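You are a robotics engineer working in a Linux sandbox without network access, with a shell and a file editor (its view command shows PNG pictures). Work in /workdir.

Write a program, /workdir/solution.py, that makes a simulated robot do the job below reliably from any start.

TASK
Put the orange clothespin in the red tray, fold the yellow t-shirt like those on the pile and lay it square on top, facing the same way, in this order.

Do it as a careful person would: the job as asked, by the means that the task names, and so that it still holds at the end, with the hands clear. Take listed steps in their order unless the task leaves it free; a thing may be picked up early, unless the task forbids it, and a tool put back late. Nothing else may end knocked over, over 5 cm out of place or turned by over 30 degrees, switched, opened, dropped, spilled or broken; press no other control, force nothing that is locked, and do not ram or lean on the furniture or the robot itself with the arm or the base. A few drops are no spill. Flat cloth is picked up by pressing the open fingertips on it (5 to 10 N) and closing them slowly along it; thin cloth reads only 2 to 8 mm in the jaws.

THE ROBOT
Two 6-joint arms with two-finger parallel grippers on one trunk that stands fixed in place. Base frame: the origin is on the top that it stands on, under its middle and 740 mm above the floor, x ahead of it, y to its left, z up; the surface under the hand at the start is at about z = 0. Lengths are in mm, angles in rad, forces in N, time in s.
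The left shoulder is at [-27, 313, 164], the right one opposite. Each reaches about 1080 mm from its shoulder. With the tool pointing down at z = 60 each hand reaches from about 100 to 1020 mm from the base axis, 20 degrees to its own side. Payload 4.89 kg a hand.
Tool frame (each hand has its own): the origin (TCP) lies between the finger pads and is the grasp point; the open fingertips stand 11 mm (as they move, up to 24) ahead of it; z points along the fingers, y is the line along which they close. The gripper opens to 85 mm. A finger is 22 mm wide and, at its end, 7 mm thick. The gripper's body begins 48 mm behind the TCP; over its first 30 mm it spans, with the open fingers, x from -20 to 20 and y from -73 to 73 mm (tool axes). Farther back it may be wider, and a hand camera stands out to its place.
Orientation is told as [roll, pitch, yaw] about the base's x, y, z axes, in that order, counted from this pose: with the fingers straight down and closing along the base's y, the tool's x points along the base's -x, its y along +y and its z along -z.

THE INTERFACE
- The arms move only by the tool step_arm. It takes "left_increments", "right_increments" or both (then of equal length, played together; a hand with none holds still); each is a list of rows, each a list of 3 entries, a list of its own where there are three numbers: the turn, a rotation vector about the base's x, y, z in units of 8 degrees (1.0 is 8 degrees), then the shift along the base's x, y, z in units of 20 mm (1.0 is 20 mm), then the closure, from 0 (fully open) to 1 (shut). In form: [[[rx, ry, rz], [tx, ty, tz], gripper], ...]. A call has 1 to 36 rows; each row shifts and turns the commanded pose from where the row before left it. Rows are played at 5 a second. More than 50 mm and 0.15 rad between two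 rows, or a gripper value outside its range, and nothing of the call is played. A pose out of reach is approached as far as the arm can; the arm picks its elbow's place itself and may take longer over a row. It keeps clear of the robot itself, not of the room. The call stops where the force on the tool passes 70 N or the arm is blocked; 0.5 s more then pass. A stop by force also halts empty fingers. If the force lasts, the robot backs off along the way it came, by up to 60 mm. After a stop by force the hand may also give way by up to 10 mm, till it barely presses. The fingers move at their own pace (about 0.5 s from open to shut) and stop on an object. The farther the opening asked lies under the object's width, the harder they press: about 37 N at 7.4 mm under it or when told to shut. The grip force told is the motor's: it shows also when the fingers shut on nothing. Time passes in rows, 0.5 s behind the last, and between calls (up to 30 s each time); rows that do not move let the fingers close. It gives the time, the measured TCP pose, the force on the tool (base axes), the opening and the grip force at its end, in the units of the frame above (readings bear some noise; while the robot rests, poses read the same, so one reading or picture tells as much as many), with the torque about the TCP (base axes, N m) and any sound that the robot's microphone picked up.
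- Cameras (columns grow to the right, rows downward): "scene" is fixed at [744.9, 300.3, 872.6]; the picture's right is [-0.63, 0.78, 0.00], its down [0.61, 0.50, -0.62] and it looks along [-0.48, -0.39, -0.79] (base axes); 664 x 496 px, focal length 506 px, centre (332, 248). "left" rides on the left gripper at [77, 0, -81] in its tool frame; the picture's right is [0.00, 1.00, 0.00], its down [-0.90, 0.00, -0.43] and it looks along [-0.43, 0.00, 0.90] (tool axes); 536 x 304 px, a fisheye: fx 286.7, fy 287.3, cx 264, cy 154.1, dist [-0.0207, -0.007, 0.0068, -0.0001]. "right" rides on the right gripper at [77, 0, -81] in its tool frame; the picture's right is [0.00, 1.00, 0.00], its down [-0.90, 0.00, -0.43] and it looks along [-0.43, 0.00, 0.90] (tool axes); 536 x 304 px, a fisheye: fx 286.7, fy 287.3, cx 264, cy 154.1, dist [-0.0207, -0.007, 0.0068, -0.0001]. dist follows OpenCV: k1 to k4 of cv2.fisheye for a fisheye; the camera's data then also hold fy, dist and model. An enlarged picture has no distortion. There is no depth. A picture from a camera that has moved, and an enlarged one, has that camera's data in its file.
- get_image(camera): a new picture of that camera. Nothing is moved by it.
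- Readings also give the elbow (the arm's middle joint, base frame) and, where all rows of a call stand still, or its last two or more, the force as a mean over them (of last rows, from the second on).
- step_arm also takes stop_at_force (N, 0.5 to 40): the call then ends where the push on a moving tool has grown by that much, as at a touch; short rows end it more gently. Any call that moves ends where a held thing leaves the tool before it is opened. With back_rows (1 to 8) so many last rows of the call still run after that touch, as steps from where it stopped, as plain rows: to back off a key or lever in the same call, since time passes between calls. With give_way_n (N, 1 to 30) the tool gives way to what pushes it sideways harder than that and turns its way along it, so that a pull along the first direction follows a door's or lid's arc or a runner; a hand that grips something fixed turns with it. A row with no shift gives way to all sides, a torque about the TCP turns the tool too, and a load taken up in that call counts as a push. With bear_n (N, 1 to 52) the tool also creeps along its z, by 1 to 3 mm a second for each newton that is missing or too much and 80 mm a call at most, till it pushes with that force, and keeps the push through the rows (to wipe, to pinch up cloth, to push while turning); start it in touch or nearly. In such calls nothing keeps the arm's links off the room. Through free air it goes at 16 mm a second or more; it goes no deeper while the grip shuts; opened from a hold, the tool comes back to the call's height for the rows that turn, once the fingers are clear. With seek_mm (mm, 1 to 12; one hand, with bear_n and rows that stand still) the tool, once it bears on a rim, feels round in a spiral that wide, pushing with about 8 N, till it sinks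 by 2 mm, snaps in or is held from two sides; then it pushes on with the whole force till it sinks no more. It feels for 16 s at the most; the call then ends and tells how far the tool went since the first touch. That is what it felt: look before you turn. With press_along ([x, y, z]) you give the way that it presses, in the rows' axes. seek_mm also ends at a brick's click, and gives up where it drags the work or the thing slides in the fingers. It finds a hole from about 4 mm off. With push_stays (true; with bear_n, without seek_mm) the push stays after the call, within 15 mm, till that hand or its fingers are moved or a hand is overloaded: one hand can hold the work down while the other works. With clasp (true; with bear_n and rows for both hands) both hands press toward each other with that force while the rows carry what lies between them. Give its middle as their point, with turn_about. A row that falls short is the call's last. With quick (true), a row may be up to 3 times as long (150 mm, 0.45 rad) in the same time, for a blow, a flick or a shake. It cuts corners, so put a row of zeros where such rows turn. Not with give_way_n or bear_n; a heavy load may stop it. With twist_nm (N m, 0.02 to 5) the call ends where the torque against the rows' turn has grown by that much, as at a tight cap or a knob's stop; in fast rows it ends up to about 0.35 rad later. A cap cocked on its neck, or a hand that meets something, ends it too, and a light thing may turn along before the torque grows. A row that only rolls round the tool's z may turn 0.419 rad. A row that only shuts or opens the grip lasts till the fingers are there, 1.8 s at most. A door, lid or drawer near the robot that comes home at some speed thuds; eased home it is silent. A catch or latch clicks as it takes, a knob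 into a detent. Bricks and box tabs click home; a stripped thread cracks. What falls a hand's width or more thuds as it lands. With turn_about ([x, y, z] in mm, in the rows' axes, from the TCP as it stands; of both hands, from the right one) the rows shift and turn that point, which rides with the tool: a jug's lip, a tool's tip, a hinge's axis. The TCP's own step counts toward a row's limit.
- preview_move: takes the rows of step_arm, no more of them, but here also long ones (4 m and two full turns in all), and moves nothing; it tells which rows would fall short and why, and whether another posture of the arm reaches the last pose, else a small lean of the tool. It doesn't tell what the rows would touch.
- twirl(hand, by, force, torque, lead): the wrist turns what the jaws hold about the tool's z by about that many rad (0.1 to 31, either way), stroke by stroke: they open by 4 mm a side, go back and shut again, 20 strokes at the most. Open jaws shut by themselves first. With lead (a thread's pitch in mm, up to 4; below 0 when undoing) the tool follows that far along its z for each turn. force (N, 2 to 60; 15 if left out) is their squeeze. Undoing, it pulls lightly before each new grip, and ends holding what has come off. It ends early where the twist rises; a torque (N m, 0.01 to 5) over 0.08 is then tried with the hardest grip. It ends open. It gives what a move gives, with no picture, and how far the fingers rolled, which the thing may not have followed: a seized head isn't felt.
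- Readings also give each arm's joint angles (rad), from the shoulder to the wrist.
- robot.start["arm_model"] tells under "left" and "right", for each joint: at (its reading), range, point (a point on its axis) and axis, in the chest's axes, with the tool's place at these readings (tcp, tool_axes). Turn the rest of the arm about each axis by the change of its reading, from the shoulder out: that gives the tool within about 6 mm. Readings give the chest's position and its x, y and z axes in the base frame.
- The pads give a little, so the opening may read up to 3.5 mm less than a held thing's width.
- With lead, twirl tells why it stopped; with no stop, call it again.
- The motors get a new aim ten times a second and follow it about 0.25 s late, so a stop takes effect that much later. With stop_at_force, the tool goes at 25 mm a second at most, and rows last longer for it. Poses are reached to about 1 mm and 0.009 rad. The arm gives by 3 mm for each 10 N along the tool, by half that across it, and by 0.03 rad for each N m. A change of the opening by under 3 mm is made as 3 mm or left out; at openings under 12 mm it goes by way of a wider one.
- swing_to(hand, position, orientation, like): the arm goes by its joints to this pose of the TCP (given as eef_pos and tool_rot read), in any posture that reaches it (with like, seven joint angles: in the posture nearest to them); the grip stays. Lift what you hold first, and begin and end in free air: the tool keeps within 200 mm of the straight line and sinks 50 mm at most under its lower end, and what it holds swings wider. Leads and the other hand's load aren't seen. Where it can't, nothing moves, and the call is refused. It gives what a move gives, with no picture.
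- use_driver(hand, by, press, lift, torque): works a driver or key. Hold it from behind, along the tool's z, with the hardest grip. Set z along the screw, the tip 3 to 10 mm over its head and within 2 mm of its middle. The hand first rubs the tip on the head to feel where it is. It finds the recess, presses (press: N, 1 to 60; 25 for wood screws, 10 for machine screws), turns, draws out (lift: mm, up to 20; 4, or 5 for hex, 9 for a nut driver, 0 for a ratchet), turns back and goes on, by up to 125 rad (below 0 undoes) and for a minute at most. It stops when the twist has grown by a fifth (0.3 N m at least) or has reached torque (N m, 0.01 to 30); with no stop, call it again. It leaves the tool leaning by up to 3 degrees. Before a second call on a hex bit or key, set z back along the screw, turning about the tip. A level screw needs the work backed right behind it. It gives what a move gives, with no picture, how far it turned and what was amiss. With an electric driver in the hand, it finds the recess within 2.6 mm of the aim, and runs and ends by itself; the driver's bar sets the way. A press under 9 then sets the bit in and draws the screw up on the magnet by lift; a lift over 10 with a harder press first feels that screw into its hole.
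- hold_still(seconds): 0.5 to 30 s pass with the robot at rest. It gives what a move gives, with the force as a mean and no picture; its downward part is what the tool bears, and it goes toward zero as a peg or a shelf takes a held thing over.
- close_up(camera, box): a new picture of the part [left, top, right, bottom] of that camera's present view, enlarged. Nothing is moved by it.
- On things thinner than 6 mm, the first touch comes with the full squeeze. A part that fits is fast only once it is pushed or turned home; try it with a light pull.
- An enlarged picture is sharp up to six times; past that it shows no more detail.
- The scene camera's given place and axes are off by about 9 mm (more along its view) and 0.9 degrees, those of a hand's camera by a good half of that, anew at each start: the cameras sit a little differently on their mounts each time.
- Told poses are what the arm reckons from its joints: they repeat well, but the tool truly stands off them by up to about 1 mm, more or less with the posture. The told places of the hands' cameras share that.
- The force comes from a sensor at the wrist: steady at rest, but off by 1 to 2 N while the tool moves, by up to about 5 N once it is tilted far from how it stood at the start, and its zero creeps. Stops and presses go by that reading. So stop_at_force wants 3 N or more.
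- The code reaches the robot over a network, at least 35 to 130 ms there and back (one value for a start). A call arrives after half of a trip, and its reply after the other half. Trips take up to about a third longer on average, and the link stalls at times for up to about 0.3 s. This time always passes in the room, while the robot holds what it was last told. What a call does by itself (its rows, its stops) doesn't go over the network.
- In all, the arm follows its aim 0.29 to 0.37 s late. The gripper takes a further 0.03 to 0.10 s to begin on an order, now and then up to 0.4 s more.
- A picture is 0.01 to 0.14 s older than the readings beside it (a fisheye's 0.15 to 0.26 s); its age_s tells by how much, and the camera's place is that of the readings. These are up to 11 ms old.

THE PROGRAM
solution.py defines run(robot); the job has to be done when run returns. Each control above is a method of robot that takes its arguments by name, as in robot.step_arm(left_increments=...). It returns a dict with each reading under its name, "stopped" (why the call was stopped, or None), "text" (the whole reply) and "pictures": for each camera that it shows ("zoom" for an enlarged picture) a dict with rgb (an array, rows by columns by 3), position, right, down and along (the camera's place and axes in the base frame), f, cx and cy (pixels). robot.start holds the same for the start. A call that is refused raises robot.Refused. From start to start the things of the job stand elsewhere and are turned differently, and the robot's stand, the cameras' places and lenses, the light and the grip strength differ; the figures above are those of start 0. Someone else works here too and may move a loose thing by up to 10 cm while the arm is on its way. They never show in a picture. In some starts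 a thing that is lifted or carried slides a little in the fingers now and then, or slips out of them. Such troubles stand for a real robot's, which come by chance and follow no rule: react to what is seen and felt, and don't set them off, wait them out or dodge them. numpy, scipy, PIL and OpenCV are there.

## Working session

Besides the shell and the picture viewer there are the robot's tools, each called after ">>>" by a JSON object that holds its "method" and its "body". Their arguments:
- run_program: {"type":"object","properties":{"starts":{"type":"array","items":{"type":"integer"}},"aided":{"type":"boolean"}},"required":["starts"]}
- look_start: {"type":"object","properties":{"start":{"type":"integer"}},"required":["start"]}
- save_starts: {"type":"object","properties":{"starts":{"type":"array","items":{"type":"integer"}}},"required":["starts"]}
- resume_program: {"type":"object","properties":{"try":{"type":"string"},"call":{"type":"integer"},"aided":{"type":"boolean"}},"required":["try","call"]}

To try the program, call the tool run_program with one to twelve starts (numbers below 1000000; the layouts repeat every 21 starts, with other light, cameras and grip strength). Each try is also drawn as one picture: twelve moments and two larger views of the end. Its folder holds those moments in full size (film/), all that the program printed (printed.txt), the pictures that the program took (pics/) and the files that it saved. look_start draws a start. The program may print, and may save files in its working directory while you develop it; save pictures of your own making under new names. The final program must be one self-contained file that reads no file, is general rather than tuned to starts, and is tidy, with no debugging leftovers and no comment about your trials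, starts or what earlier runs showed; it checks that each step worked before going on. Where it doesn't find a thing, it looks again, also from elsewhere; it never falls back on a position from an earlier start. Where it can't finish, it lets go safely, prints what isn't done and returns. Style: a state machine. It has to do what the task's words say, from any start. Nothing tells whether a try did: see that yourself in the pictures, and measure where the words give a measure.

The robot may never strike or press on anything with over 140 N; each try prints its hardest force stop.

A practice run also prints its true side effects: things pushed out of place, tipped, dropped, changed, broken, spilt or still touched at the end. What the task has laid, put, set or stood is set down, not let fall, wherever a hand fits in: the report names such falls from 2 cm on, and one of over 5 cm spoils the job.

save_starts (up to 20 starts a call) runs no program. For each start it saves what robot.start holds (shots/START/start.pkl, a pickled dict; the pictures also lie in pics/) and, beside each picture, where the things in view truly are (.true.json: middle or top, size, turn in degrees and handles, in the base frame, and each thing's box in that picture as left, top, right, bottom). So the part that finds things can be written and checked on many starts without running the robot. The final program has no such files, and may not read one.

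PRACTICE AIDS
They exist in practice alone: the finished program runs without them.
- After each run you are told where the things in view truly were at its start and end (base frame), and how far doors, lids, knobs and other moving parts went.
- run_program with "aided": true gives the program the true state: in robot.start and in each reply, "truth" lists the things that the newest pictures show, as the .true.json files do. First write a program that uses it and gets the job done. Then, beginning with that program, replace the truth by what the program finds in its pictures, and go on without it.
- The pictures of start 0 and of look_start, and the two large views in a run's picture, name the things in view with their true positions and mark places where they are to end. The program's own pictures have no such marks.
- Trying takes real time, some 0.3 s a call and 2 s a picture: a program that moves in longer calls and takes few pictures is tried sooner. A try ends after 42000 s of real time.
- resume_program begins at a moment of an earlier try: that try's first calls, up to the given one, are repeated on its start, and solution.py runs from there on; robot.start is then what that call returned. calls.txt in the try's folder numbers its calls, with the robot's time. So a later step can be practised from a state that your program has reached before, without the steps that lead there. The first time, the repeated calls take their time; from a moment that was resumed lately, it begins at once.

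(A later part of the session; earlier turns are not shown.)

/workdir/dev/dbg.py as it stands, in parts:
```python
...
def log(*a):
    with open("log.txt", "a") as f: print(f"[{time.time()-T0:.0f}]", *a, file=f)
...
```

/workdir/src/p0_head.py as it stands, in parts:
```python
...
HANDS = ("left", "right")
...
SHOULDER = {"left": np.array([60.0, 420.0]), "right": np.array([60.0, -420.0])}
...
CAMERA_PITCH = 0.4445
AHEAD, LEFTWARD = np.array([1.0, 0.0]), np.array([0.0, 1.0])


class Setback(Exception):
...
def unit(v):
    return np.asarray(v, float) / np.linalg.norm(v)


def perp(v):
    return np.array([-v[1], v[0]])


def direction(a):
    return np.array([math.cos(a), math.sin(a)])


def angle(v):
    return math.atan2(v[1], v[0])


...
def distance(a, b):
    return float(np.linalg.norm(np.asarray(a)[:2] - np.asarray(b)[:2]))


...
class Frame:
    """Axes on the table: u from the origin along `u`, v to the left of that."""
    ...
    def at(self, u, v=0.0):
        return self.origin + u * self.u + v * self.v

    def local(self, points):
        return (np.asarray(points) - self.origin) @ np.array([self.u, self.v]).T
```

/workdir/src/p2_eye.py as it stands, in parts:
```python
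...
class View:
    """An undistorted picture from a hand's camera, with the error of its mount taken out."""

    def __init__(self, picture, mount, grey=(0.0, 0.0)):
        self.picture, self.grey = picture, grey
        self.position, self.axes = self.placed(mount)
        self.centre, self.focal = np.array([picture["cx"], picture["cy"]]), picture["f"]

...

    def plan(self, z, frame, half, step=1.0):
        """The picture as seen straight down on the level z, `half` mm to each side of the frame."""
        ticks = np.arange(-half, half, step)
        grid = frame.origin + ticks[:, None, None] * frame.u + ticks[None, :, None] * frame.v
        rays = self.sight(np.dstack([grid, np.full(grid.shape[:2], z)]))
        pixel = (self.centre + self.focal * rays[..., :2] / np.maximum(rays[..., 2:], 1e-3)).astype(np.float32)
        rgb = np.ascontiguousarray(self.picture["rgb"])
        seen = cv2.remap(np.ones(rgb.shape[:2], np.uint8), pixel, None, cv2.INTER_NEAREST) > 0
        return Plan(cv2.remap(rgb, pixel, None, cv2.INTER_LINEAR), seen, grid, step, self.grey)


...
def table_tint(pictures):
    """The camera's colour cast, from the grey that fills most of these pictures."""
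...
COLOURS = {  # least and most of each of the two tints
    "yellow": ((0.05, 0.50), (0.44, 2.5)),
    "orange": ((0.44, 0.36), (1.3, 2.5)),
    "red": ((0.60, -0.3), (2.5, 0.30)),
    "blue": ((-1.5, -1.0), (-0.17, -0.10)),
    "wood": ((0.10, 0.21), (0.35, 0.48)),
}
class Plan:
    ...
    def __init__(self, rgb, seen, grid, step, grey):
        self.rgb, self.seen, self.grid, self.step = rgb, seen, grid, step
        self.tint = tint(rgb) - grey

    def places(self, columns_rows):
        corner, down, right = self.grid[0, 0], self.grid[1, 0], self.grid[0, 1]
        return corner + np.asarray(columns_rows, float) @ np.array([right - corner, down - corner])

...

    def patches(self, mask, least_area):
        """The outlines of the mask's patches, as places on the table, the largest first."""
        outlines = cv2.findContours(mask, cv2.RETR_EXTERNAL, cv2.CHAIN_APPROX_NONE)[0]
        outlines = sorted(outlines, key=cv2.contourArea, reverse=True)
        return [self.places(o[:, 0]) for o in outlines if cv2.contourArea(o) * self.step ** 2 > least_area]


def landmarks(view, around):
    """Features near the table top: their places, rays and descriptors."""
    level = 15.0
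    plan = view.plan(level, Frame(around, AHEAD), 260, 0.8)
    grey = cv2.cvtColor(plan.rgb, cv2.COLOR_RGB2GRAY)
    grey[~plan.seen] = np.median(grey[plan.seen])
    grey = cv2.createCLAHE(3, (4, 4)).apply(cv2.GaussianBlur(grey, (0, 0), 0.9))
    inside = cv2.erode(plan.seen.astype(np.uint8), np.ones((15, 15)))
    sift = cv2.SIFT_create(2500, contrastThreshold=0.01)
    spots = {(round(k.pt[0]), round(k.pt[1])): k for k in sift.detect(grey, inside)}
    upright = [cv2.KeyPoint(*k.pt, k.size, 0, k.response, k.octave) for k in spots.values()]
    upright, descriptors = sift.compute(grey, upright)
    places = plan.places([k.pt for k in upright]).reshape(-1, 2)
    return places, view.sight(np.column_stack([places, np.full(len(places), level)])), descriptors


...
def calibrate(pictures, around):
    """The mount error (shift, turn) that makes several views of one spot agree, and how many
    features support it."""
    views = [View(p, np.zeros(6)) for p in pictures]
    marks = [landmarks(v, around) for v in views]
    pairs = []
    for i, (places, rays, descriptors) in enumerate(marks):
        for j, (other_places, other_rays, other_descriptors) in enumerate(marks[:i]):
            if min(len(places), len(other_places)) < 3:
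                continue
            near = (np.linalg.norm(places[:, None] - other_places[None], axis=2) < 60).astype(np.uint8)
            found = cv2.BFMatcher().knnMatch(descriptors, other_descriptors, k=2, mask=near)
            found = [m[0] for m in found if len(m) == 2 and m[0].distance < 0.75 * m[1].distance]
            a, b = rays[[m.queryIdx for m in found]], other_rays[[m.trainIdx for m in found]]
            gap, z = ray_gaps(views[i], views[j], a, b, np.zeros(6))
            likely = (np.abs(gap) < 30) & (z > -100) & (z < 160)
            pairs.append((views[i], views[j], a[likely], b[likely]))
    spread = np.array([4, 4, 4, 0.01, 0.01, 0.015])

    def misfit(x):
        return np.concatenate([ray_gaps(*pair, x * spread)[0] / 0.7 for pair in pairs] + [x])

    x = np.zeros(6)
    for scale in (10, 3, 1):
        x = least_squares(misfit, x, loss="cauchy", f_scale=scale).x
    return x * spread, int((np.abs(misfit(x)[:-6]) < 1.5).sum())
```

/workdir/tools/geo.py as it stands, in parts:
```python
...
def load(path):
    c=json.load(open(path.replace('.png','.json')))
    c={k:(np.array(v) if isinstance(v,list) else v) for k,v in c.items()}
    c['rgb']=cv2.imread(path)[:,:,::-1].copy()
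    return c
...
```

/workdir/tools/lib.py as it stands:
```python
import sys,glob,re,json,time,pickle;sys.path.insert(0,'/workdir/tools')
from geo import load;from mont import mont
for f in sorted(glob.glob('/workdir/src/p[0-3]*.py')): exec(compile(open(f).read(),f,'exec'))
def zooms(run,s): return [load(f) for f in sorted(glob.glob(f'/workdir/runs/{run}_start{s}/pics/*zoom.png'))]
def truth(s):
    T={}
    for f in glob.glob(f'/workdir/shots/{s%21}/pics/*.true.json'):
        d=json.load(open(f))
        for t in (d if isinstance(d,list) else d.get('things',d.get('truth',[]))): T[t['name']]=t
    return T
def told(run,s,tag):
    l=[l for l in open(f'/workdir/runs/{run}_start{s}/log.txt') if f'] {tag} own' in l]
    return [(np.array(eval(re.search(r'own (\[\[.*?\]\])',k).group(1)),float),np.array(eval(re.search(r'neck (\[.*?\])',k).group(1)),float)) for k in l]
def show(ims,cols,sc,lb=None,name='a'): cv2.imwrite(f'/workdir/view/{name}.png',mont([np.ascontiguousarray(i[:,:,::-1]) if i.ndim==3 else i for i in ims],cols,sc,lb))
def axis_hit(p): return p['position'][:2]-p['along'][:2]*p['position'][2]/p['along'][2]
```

View /workdir/view/a.png

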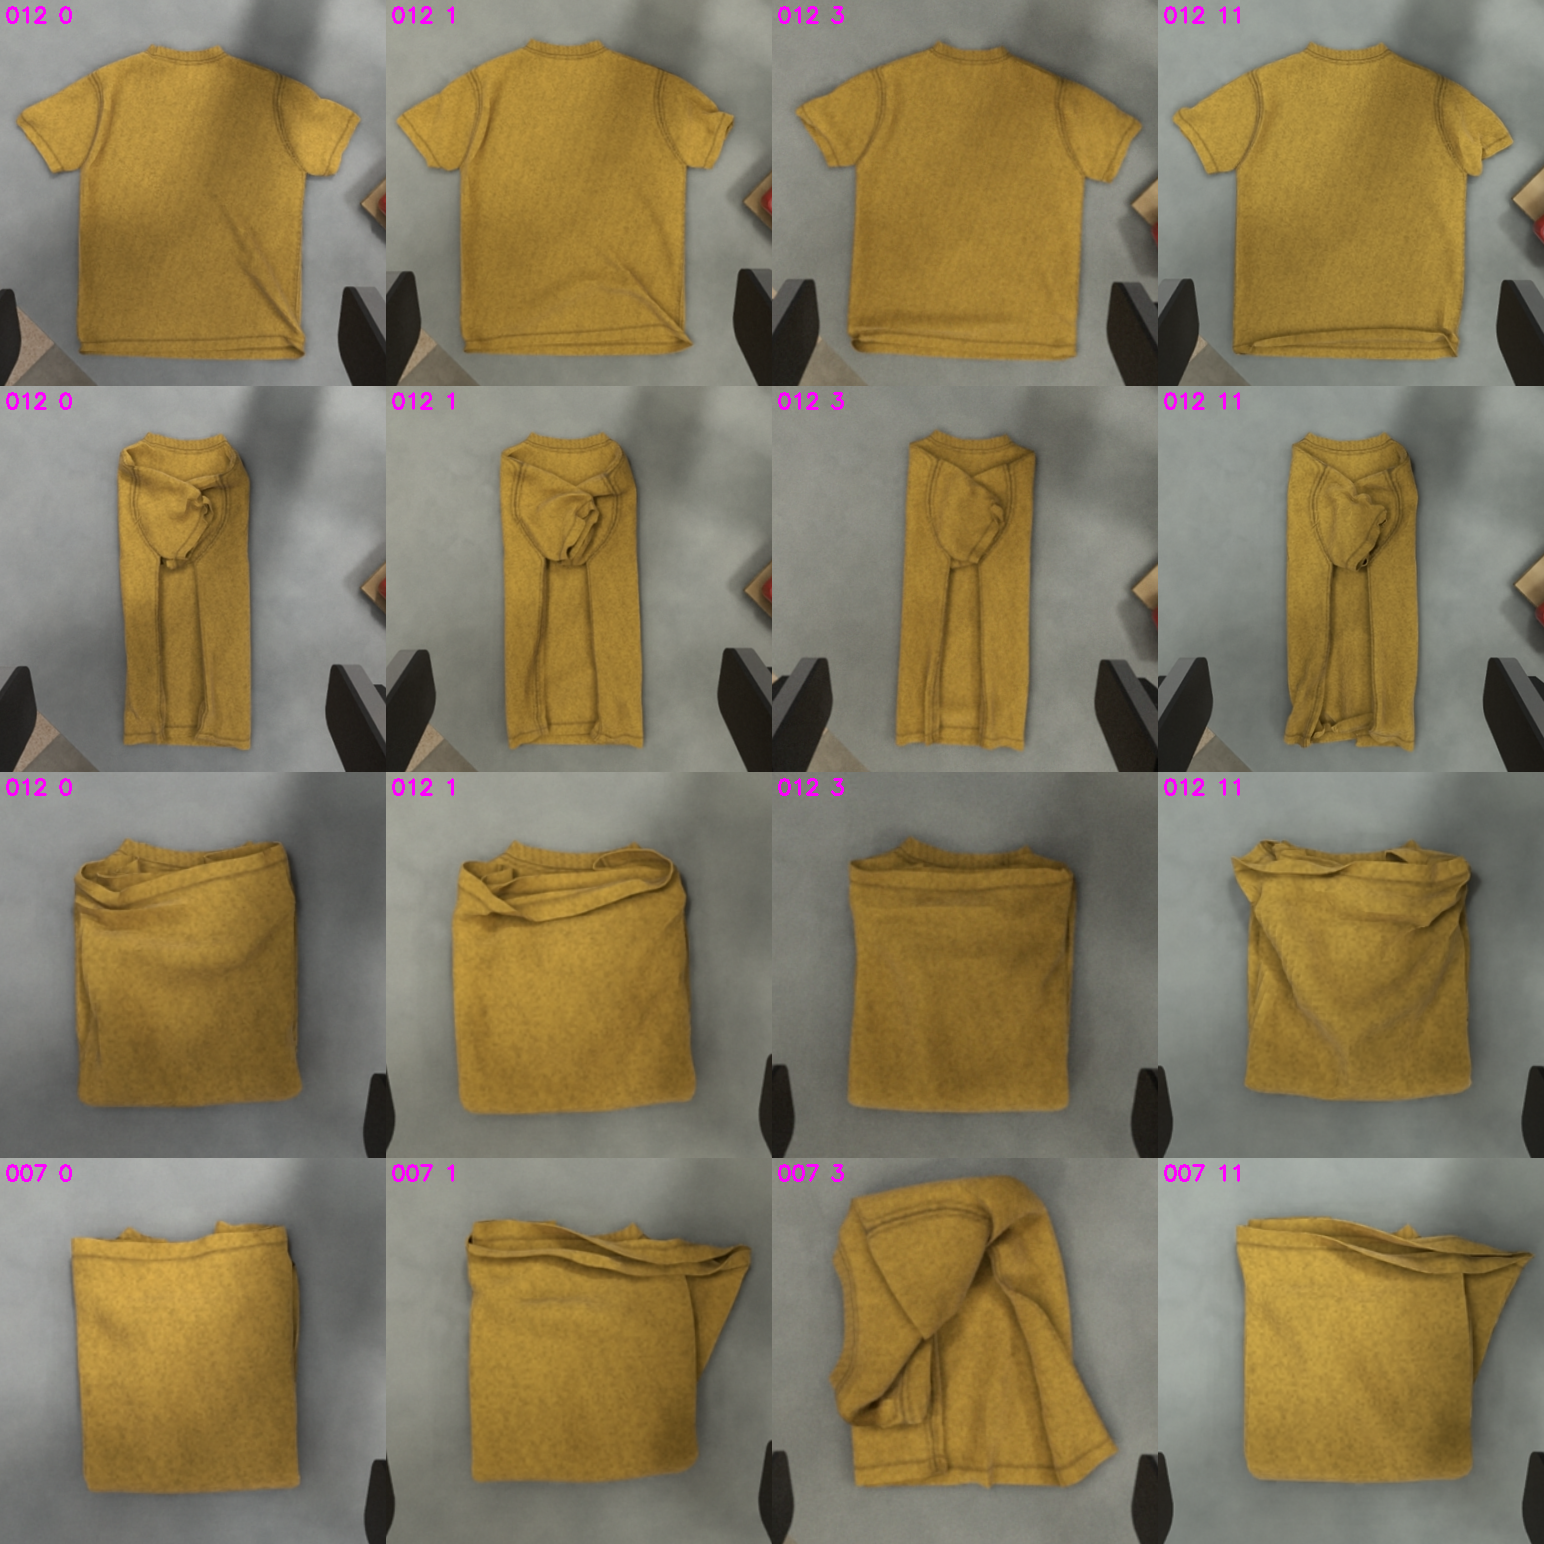

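```bash
cd /workdir; python3 - <<'E'
import re
p='src/p2_eye.py'; s=open(p).read()
s=s.replace('''    def plan(self, z, frame, half, step=1.0):
        """The picture as seen straight down on the level z, `half` mm to each side of the frame."""
        ticks = np.arange(-half, half, step)
        grid = frame.origin + ticks[:, None, None] * frame.u + ticks[None, :, None] * frame.v
''','''    def plan(self, z, around=None, half=None, step=1.0):
        """The picture as seen straight down on the level z: all of it, or `half` mm round a spot."""
        if around is None:
            way = (z - self.position[2]) / self.axes[2, 2]
            around, half = self.position[:2] + way * self.axes[:2, 2], round(0.9 * way)
        ticks = np.arange(-half, half, step)
        grid = around + ticks[:, None, None] * AHEAD + ticks[None, :, None] * LEFTWARD
''')
s=s.replace("view.plan(level, Frame(around, AHEAD), 260, 0.8)","view.plan(level, around, 260, 0.8)")
s=s.replace('''"yellow": ((0.05, 0.50), (0.44, 2.5)),
    "orange": ((0.44, 0.36), (1.3, 2.5)),''','''"yellow": ((0.03, 0.42), (0.42, 2.5)),
    "orange": ((0.42, 0.36), (1.3, 2.5)),''').replace('"wood": ((0.10, 0.21), (0.35, 0.48))','"wood": ((0.10, 0.20), (0.35, 0.42))')
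s=s.replace('''        corner, down, right = self.grid[0, 0], self.grid[1, 0], self.grid[0, 1]
        return corner + np.asarray(columns_rows, float) @ np.array([right - corner, down - corner])''','''        return self.grid[0, 0] + self.step * np.asarray(columns_rows, float)[..., ::-1]''')
s=s.replace('''    def patches(self, mask, least_area):
        """The outlines of the mask's patches, as places on the table, the largest first."""
        outlines''','''    def patches(self, colour, least_area):
        """The outlines of the patches of this colour, as places on the table, the largest first."""
        mask = cv2.morphologyEx(self.mask(colour), cv2.MORPH_CLOSE, np.ones((5, 5)))
        outlines''')
s=s.replace("places = plan.places([k.pt for k in upright]).reshape(-1, 2)","places = plan.places(np.reshape([k.pt for k in upright], (-1, 2)))")
s=s.replace("def __init__(self, picture, mount, grey=(0.0, 0.0)):","def __init__(self, picture, mount=(0.0,) * 6, grey=(0.0, 0.0)):").replace("views = [View(p, np.zeros(6)) for p in pictures]","views = [View(p) for p in pictures]")
open(p,'w').write(s)
p='src/p0_head.py'; s=open(p).read()
s=s.replace('''        return (np.asarray(points) - self.origin) @ np.array([self.u, self.v]).T
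''','''        return (np.asarray(points) - self.origin) @ np.array([self.u, self.v]).T


@dataclass
class Box(Frame):
    """A rectangle about the origin, with its length along u."""
    length: float
    width: float

    def corners(self):
        return np.array([self.at(a * self.length / 2, b * self.width / 2)
                         for a, b in ((1, 1), (1, -1), (-1, -1), (-1, 1))])


def box_around(points, along=None):
    """The least rectangle round the points; u runs along its longer side, or nearest to `along`."""
    centre, _, degrees = cv2.minAreaRect(np.float32(points))
    ways = [direction(math.radians(degrees + 90 * k)) for k in range(4)]
    u = max(ways, key=lambda way: np.ptp(points @ way) if along is None else way @ along)
    return Box(np.array(centre), u, np.ptp(points @ u), np.ptp(points @ perp(u)))


def area(outline):
    return cv2.contourArea(np.float32(outline))


def hull(points):
    return cv2.convexHull(np.float32(points))[:, 0]


def depth_in(outline, point):
    """How far the point lies inside the outline; negative outside."""
    return cv2.pointPolygonTest(np.float32(outline), (float(point[0]), float(point[1])), True)


def farthest(points, way):
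    return points[np.argmax(points @ way)]
''')
open(p,'w').write(s)
E
cat > src/p3_find.py <<'E'
# ---------------------------------------------------------------- finding things

def find_table_edge(view):
    """The x of the table's far edge, or of the end of the view if the table fills it."""
    plan = view.plan(0, step=2.0)
    middle = plan.grid.shape[1] // 2
    band = slice(middle - 55, middle + 55)
    light = np.log(cv2.GaussianBlur(plan.rgb.astype(np.float32), (0, 0), 1.0) + 4)[:, band]
    change = np.percentile(np.abs(light[4:] - light[:-4]).max(axis=2), 20, axis=1)
    xs = plan.grid[2:-2, 0, 0]
    return xs[(change > 0.06) & (xs > 560)].min(initial=xs[-1]) + 4


def find_tray(view):
    for outline in view.plan(TRAY_RIM).patches("red", 3000):
        tray = box_around(outline)
        if 70 < tray.width <= tray.length < 135:
            return tray
    return None


def find_pin(view, level=20.0):
    for outline in view.plan(level, step=0.6).patches("orange", 250):
        pin = box_around(outline)
        if 55 < pin.length < 95 and pin.width < 32:
            shape = cv2.moments(hull(outline))
            pin.u = direction(math.atan2(2 * shape["mu11"], shape["mu20"] - shape["mu02"]) / 2)
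            return pin
    return None


def find_board(view):
    """The outline of as much of the board as is in view."""
    patches = view.plan(BOARD_TOP).patches("wood", 600)
    return hull(np.vstack(patches)) if patches else None


def find_pile(view, level):
    """The top shirt of the pile, with u towards its collar: the end that is cut back at the shoulders."""
    for outline in view.plan(level).patches("blue", 25000):
        pile = box_around(outline)
        if area(outline) > 0.88 * pile.length * pile.width and pile.length < 1.4 * pile.width:
            pile.u = max(pile.u, -pile.u, key=lambda way: -max(
                farthest(outline, way + side * perp(way)) @ way - pile.origin @ way for side in (1, -1)) if False else
                sum(distance(farthest(outline, way + side * pile.v),
                             pile.origin + way * pile.length / 2 + side * pile.v * pile.width / 2) for side in (1, -1)))
            return pile
    return None


def level_of(views, colour, around):
    """The height at which the grain of a surface of this colour agrees between the views."""
    def grain(view, z):
        plan = view.plan(z, around, 130, 1.3)
        light = np.log(plan.rgb.sum(axis=2, dtype=np.float32) + 10)
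        fine = cv2.GaussianBlur(light, (0, 0), 1.0) - cv2.GaussianBlur(light, (0, 0), 2.5)
        fine *= cv2.erode(plan.mask(colour), np.ones((7, 7)))
        return fine / (np.linalg.norm(fine) + 1e-9)

    return max(np.arange(15.0, 110.0, 2.0), key=lambda z: np.linalg.norm(sum(grain(view, z) for view in views)))


def find_shirt(view, table_edge, level=4.0):
    """The outline of the yellow shirt, if all of it is in view."""
    plan = view.plan(level)
    in_view = hull(plan.grid[::4, ::4][plan.seen[::4, ::4]])
    for outline in plan.patches("yellow", 12000):
        if outline[:, 0].mean() < table_edge and all(depth_in(in_view, p) > 3 for p in hull(outline)):
            return outline
    return None


def drift(view, outline, spot, level):
    """By how much the cloth's edge near the spot lies off the outline, and how well it then fits."""
    reach, search = 45, 20
    seen = np.where(view.plan(level, spot, reach + search).mask("yellow"), 1, -1).astype(np.float32)
    expected = np.full((2 * reach, 2 * reach), -1, np.float32)
    cv2.fillPoly(expected, [np.int32(np.round(outline - spot + reach)[:, ::-1])], 1)
    fit = cv2.matchTemplate(seen, expected, cv2.TM_CCORR) / expected.size
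    shifts = np.moveaxis(np.indices(fit.shape), 0, 2) - search
    best = np.unravel_index(np.argmax(fit - 0.002 * np.linalg.norm(shifts, axis=2)), fit.shape)
    return shifts[best].astype(float), float(fit[best])


# ---------------------------------------------------------------- reading the shirt's outline

def tab_towards(outline, way):
    """The end of the outline in this direction: how square it is (0 to 1), its width and its middle."""
    local = Frame(np.zeros(2), way).local(outline)
    depth = local[:, 0].max() - local[:, 0]
    end, neck = local[depth < 3.5, 1], local[depth < 12, 1]
    unbroken = min(1.0, 3 * len(np.unique(np.round(end / 3))) / (np.ptp(end) + 3))
    return unbroken * np.ptp(end) / np.ptp(neck), np.ptp(end), outline[depth < 3.5].mean(axis=0)


def find_cuffs(outline):
    """Where to take the heap, left and right. One cuff shows as the widest square tab, the other
    as the squarest end opposite it; with no such tab, the outermost ends have to do."""
    tabs = [(way, *tab_towards(outline, way)) for way in map(direction, np.radians(np.arange(0, 360, 2)))]
    cuffs = [tab for tab in tabs if tab[1] > 0.85 and 35 < tab[2] < 70]
    across, depths = LEFTWARD, (14, 14)
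    if cuffs:
        way, _, _, middle = max(cuffs, key=lambda tab: tab[2])
        opposite = max((tab for tab in tabs if tab[0] @ way < -0.7), key=lambda tab: tab[1])
        across, depths = unit(middle - opposite[3]), (18, 8)
    spots = []
    for way, depth in zip((across, -across), depths):
        reach = outline @ way
        tip = outline[reach > reach.max() - 12].mean(axis=0)
        spots.append(tip + (reach.max() - depth - tip @ way) * way)
    return dict(zip(HANDS, sorted(spots, key=lambda spot: -spot[1])))


def find_hem(outline, way):
    """The left and right corners of the hem, if it lies straight and open at this end of the shirt."""
    corners = sorted((farthest(outline, way + side * perp(way)) for side in (1, -1)), key=lambda p: -p[1])
    outward = perp(unit(corners[0] - corners[1]))
    hem = Frame(np.mean(corners, axis=0), outward * np.sign(outward @ way))
    half = distance(*corners) / 2
    local = hem.local(outline)
    edge = local[(np.abs(local[:, 1]) < half - 15) & (local[:, 0] > -60), 0]
    if not 135 < half < 180 or len(edge) == 0 or np.abs(edge).max() > 30:
        return None
    return dict(zip(HANDS, corners))


def edges_at(local, u):
    """The outline's least and greatest v at this u."""
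    v = local[np.abs(local[:, 0] - u) < 11, 1]
    return v.min(), v.max()


def body_axes(outline, way):
    """Axes along the middle of the lower body, from the collar's end; also the shirt's length and
    the widths of the lower body."""
    frame = Frame(outline.mean(axis=0), way)
    for _ in range(3):
        local = frame.local(outline)
        first, last = local[:, 0].min(), local[:, 0].max()
        stations = np.linspace((first + last) / 2, last - 35, 8)
        edges = np.array([edges_at(local, u) for u in stations])
        slope, offset = np.polyfit(stations, edges.mean(axis=1), 1)
        frame = Frame(frame.at(first, offset + slope * first), unit(frame.u + slope * frame.v))
    return frame, last - first, edges[:, 1] - edges[:, 0]


def neckline_depth(view, level, frame):
    """How far from the collar's end the deepest seam across the middle of the shirt lies."""
    plan = view.plan(level, frame.at(45), 80, 0.5)
    local = frame.local(plan.grid)
    light = np.log(plan.rgb.sum(axis=2, dtype=np.float32) + 10)
    dark = cv2.GaussianBlur(light, (0, 0), 7) - cv2.GaussianBlur(light, (0, 0), 1.5)
    stations = np.arange(14, 85)
    seams = [dark[(np.abs(local[..., 0] - u) < 1) & (np.abs(local[..., 1]) < 16)].mean() for u in stations]
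    return stations, np.array(seams)


def place_to_fold(table_edge, clutter):
    """Axes for the flat shirt where it has the most room and both hands reach all of it."""
    def room(frame):
        shirt = hull([frame.at(u, side * v) for u, v in ((-30, 235), (170, 235), (445, 165)) for side in (1, -1)])
        return min(table_edge - 20 - shirt[:, 0].max(),
                   min(-depth_in(shirt, p) for p in clutter) - 25,
                   frame.local(SHOULDER["right"])[0] * -1 - 280,
                   770 - distance(frame.at(430, -150), SHOULDER["right"]),
                   790 - distance(frame.at(415, -150), SHOULDER["left"]),
                   690 - distance(frame.at(-105, 150), SHOULDER["left"]))

    return max((Frame(np.array([x, y], float), direction(math.radians(degrees)))
                for x in range(240, 440, 10) for y in range(-320, -100, 10) for degrees in range(40, 72, 4)), key=room)


E
python3 - <<'E'
p='/workdir/src/p3_find.py'; s=open(p).read()
a=s.index("            pile.u = max(pile.u"); b=s.index("            return pile")
s=s[:a]+'''            cut = [-depth_in(outline, corner) for corner in pile.corners()]
            pile.u = pile.u * np.sign(sum(cut[:2]) - sum(cut[2:]))
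'''+s[b:]
s=s.replace('frame.local(SHOULDER["right"])[0] * -1 - 280','(frame.origin - SHOULDER["right"]) @ frame.u - 280')
open(p,'w').write(s)
p='/workdir/src/p0_head.py'; s=open(p).read()
s=s.replace('''AHEAD, LEFTWARD = np.array([1.0, 0.0]), np.array([0.0, 1.0])
''','''AHEAD, LEFTWARD = np.array([1.0, 0.0]), np.array([0.0, 1.0])
BOARD_TOP, TRAY_FLOOR, TRAY_RIM, PIN_HEIGHT = 11.0, 4.0, 41.0, 16.0
''')
open(p,'w').write(s)
E
cat > /tmp/f1.py <<'E'
exec(open('/workdir/tools/lib.py').read())
I=lambda a: np.round(np.array(a,float)).astype(int).tolist()
M=pickle.load(open('/workdir/dev/mounts.pkl','rb'))
for s in [0,1,2,3,5,9,10,11,13,16,17]:
    z=zooms('007',s); T=truth(s); t0=time.time()
    gl=table_tint(z[0:8:2]); gr=table_tint(z[1:8:2]); V=[View(z[i],M[(s,0)],gl) for i in (0,2,4,6,8)]
    pin=find_pin(V[0]); tray=find_tray(V[0]); lv=level_of(V,'blue',np.array([110.,200])); pile=find_pile(V[4],lv); bd=find_board(V[0])
    y=T['yellow t-shirt'];c=np.array(y['centre'])[:2];nk=np.array(y['neck'])[:2]-c; F=Frame(c,direction(angle(nk)-math.atan2(-58,83)))
    cf=find_cuffs(find_shirt(View(z[1],M[(s,1)],gr),800,8))
    print(s,'pin',I(pin.origin-T['orange clothespin']['centre'][:2]),round((math.degrees(angle(pin.u))-T['orange clothespin']['yaw'])%180),I([pin.length,pin.width]),'tray',I(tray.origin),I([tray.length,tray.width]),'pile',lv,I(pile.origin),round(math.degrees(angle(pile.u)),1),I([pile.length,pile.width]),'board',I(bd.max(0)),I(bd.min(0)),'cuffs',I(F.local(cf['left'])),I(F.local(cf['right'])),round(time.time()-t0,1))
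    z=zooms('012',s); R=[View(k,M[(s,1)],gr) for k in z]
    e=find_table_edge(R[2]); h=find_hem(find_shirt(R[2],e),-AHEAD); o=find_shirt(R[3],e); f,L,w=body_axes(o,direction(.785)); f2,L2,w2=body_axes(find_shirt(R[5],e),f.u)
    st,se=neckline_depth(R[3],4,f); t0=time.time(); pf=place_to_fold(e,hull(np.vstack([bd,tray.corners()])))
    print('   edge',round(e),'hem',I(list(h.values())),'flat',I(f.origin),round(math.degrees(angle(f.u))),round(L),I([w.min(),w.max()]),'strip',I(f.local(f2.origin)),round(L2),I([w2.min(),w2.max()]),'seam',st[se.argmax()],se.max().round(3),se[st>34].max().round(3),'lay',I(pf.origin),round(math.degrees(angle(pf.u))),round(time.time()-t0,1))
E
python3 /tmp/f1.py
```

```text
0 pin [1, -3] 88 [70, 17] tray [290, 156] [98, 89] pile 41.0 [104, 204] 1.2 [216, 178] board [348, 315] [2, 98] cuffs [-22, 100] [-32, -97] 1.9
   edge 689 hem [[411, -10], [403, -328]] flat [355, -225] 44 437 [309, 317] strip [4, -12] 443 [171, 178] seam 20 0.062 0.008 lay [260, -260] 44 0.2
1 pin [-3, 0] 92 [72, 17] tray [284, 152] [99, 90] pile 43.0 [99, 197] 2.9 [217, 179] board [340, 311] [7, 88] cuffs [-21, 99] [-34, -99] 1.8
   edge 693 hem [[424, -18], [399, -335]] flat [350, -237] 45 441 [310, 315] strip [6, -5] 441 [186, 190] seam 21 0.06 0.007 lay [250, -250] 40 0.2
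2 pin [0, 0] 89 [72, 20] tray [263, 150] [99, 90] pile 43.0 [84, 217] -4.2 [217, 178] board [335, 333] [1, 87] cuffs [-21, 101] [-35, -98] 1.9
   edge 690 hem [[410, -2], [388, -319]] flat [331, -235] 45 442 [313, 316] strip [5, -13] 449 [179, 184] seam 23 0.066 0.009 lay [290, -270] 52 0.2
3 pin [-2, -6] 92 [71, 16] tray [318, 187] [98, 89] pile 41.0 [103, 203] 2.9 [218, 179] board [345, 312] [46, 92] cuffs [-20, 98] [-34, -98] 1.8
   edge 679 hem [[411, 2], [383, -312]] flat [341, -212] 42 438 [316, 319] strip [4, -8] 441 [175, 181] seam 21 0.038 0.006 lay [270, -270] 48 0.2
5 pin [1, 0] 89 [71, 19] tray [288, 155] [98, 89] pile 41.0 [103, 203] 1.2 [217, 179] board [346, 314] [11, 97] cuffs [-21, 101] [-33, -98] 1.8
   edge 690 hem [[409, -6], [396, -321]] flat [351, -229] 44 441 [312, 318] strip [3, -5] 447 [186, 189] seam 22 0.072 0.005 lay [260, -260] 44 0.2
9 pin [0, -2] 89 [69, 18] tray [282, 125] [100, 90] pile 43.0 [99, 180] -1.0 [218, 179] board [348, 299] [-2, 63] cuffs [-24, 97] [-32, -101] 1.9
   edge 685 hem [[405, -1], [387, -319]] flat [341, -223] 44 439 [317, 319] strip [4, -14] 445 [176, 177] seam 21 0.045 0.005 lay [280, -290] 48 0.2
10 pin [0, -1] 88 [71, 19] tray [333, 203] [99, 90] pile 43.0 [103, 202] 1.7 [218, 180] board [346, 314] [48, 96] cuffs [-22, 99] [-32, -100] 1.9
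   edge 695 hem [[410, -7], [400, -324]] flat [344, -223] 43 440 [313, 315] strip [4, -6] 447 [177, 183] seam 21 0.064 0.006 lay [250, -250] 40 0.2
11 pin [0, -4] 94 [71, 21] tray [308, 173] [99, 90] pile 41.0 [101, 192] 2.6 [219, 179] board [343, 304] [22, 86] cuffs [-23, 100] [-35, -99] 1.8
   edge 687 hem [[408, -9], [396, -321]] flat [340, -223] 43 441 [314, 320] strip [6, -7] 443 [170, 182] seam 24 0.041 0.006 lay [250, -250] 40 0.2
13 pin [0, 1] 89 [71, 19] tray [369, 239] [99, 89] pile 41.0 [96, 201] 1.2 [219, 180] board [338, 315] [76, 97] cuffs [-21, 99] [-34, -100] 1.9
   edge 687 hem [[408, -4], [389, -319]] flat [335, -221] 43 440 [318, 322] strip [2, -25] 453 [180, 189] seam 22 0.07 0.006 lay [260, -260] 44 0.2
16 pin [2, -4] 88 [70, 17] tray [284, 137] [99, 89] pile 41.0 [102, 198] -2.7 [217, 179] board [351, 311] [8, 75] cuffs [-21, 98] [-33, -99] 1.9
   edge 688 hem [[409, -12], [399, -328]] flat [358, -234] 46 438 [313, 320] strip [2, -5] 445 [179, 181] seam 20 0.056 0.005 lay [250, -260] 40 0.2
17 pin [1, -2] 90 [68, 15] tray [338, 191] [100, 90] pile 43.0 [101, 184] 1.8 [218, 179] board [342, 297] [50, 78] cuffs [-22, 100] [-33, -98] 1.9
   edge 687 hem [[409, -6], [392, -324]] flat [348, -230] 45 437 [313, 320] strip [5, -10] 444 [177, 180] seam 20 0.059 0.008 lay [250, -260] 40 0.2
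```

```bash
cd /workdir; cat > /tmp/f2.py <<'E'
exec(open('/workdir/tools/lib.py').read())
I=lambda a: np.round(np.array(a,float)).astype(int).tolist()
M=pickle.load(open('/workdir/dev/mounts.pkl','rb'))
for s in [0,1,2,3,5,9,10,11,13,16,17]:
    z=zooms('012',s); gr=table_tint(z[2:4]); R=[View(k,M[(s,1)],gr) for k in z]
    o=find_shirt(R[3],800); f,L,w=body_axes(o,direction(.785)); l=f.local(o); own,nk=told('012',s,'S2')[0]
    o2=find_shirt(R[5],800); l2=f.local(o2); nk2=told('012',s,'side')[1][1]
    print(s,'true neck',I(f.local(nk)),'hem',I(f.local(own[:2,:2])),[I([l[l[:,0]<d,1].min(),l[l[:,0]<d,1].max()]) for d in (8,11,14,18)],'strip',[I(edges_at(l2,u)) for u in (50,130,220,400)],I(f.local(nk2)))
for run,idx in (('013',-1),('011',-1),('011',-2)):
    z=zooms(run,0); v=View(z[idx],M[(0,0)],table_tint(zooms('007',0)[0:8:2])); o=find_shirt(v,800,75)
    if o is None: print(run,'none',v.position); continue
    b=box_around(o,-AHEAD); st,se=neckline_depth(v,75,Frame(b.at(-b.length/2),b.u)); print(run,I(b.origin),I([b.length,b.width]),I(se[::2]*1000))
E
python3 /tmp/f2.py
```

```text
Traceback (most recent call last):
  File "/tmp/f2.py", line 8, in <module>
    print(s,'true neck',I(f.local(nk)),'hem',I(f.local(own[:2,:2])),[I([l[l[:,0]<d,1].min(),l[l[:,0]<d,1].max()]) for d in (8,11,14,18)],'strip',[I(edges_at(l2,u)) for u in (50,130,220,400)],I(f.local(nk2)))
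                          ~~~~~~~^^^^
  File "/workdir/src/p0_head.py", line 69, in local
    return (np.asarray(points) - self.origin) @ np.array([self.u, self.v]).T
            ~~~~~~~~~~~~~~~~~~~^~~~~~~~~~~~~
ValueError: operands could not be broadcast together with shapes (3,) (2,) 
```

```bash
cd /workdir; sed -i 's/f.local(nk)/f.local(nk[:2])/; s/f.local(nk2)/f.local(nk2[:2])/' /tmp/f2.py; python3 /tmp/f2.py
```

```text
0 true neck [4, -11] hem [[416, 156], [424, -155]] [[-64, 42], [-71, 47], [-80, 52], [-90, 66]] strip [[-102, 76], [-102, 79], [-97, 81], [-90, 84]] [11, -10]
1 true neck [7, -9] hem [[420, 164], [431, -153]] [[-63, 42], [-66, 45], [-74, 49], [-84, 60]] strip [[-100, 81], [-99, 88], [-94, 92], [-93, 96]] [14, -6]
2 true neck [9, -11] hem [[427, 159], [426, -153]] [[-63, 44], [-65, 47], [-70, 53], [-79, 63]] strip [[-103, 79], [-101, 80], [-98, 84], [-91, 88]] [16, -10]
3 true neck [5, -10] hem [[422, 165], [422, -150]] [[-63, 41], [-70, 44], [-76, 52], [-87, 64]] strip [[-94, 81], [-94, 81], [-92, 83], [-91, 89]] [11, -11]
5 true neck [8, -9] hem [[429, 158], [433, -148]] [[-62, 42], [-65, 45], [-71, 49], [-82, 61]] strip [[-95, 86], [-96, 91], [-94, 92], [-90, 97]] [12, -10]
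9 true neck [7, -10] hem [[429, 154], [420, -151]] [[-69, 40], [-71, 44], [-77, 48], [-87, 60]] strip [[-100, 79], [-100, 79], [-95, 82], [-89, 88]] [13, -10]
10 true neck [7, -12] hem [[421, 161], [428, -145]] [[-65, 37], [-67, 40], [-74, 48], [-85, 58]] strip [[-99, 73], [-98, 81], [-93, 85], [-92, 91]] [13, -13]
11 true neck [12, -12] hem [[424, 151], [437, -150]] [[-68, 43], [-70, 48], [-73, 52], [-81, 60]] strip [[-93, 76], [-95, 83], [-93, 88], [-83, 91]] [19, -15]
13 true neck [9, -11] hem [[429, 156], [421, -147]] [[-67, 38], [-71, 41], [-76, 47], [-88, 59]] strip [[-116, 73], [-112, 77], [-108, 82], [-94, 88]] [13, -14]
16 true neck [6, -8] hem [[422, 159], [430, -149]] [[-66, 44], [-72, 48], [-81, 54], [-90, 66]] strip [[-97, 82], [-96, 83], [-92, 88], [-89, 90]] [10, -8]
17 true neck [8, -11] hem [[431, 158], [429, -156]] [[-67, 41], [-72, 46], [-78, 51], [-89, 64]] strip [[-95, 81], [-96, 83], [-93, 85], [-89, 90]] [14, -10]
013 [114, 188] [239, 206] [-551, -249, -84, -24, -27, -42, 65, 11, -15, 36, -29, -39, -32, -33, -24, -10, -1, 20, 35, 49, 45, 34, 37, 40, 26, -58, -88, -34, -6, 1, -2, 0, 15, 29, 7, -18]
011 [116, 189] [238, 186] [-59, -48, -46, 44, 52, -32, -32, -14, -27, -43, -97, -189, -194, 153, 276, 340, 238, -74, -231, -119, -36, -19, -13, 52, 13, 6, 4, -37, -25, -4, 3, 11, -4, -24, -44, -53]
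011 none [342.78521533  28.37455468 261.33266058]
```

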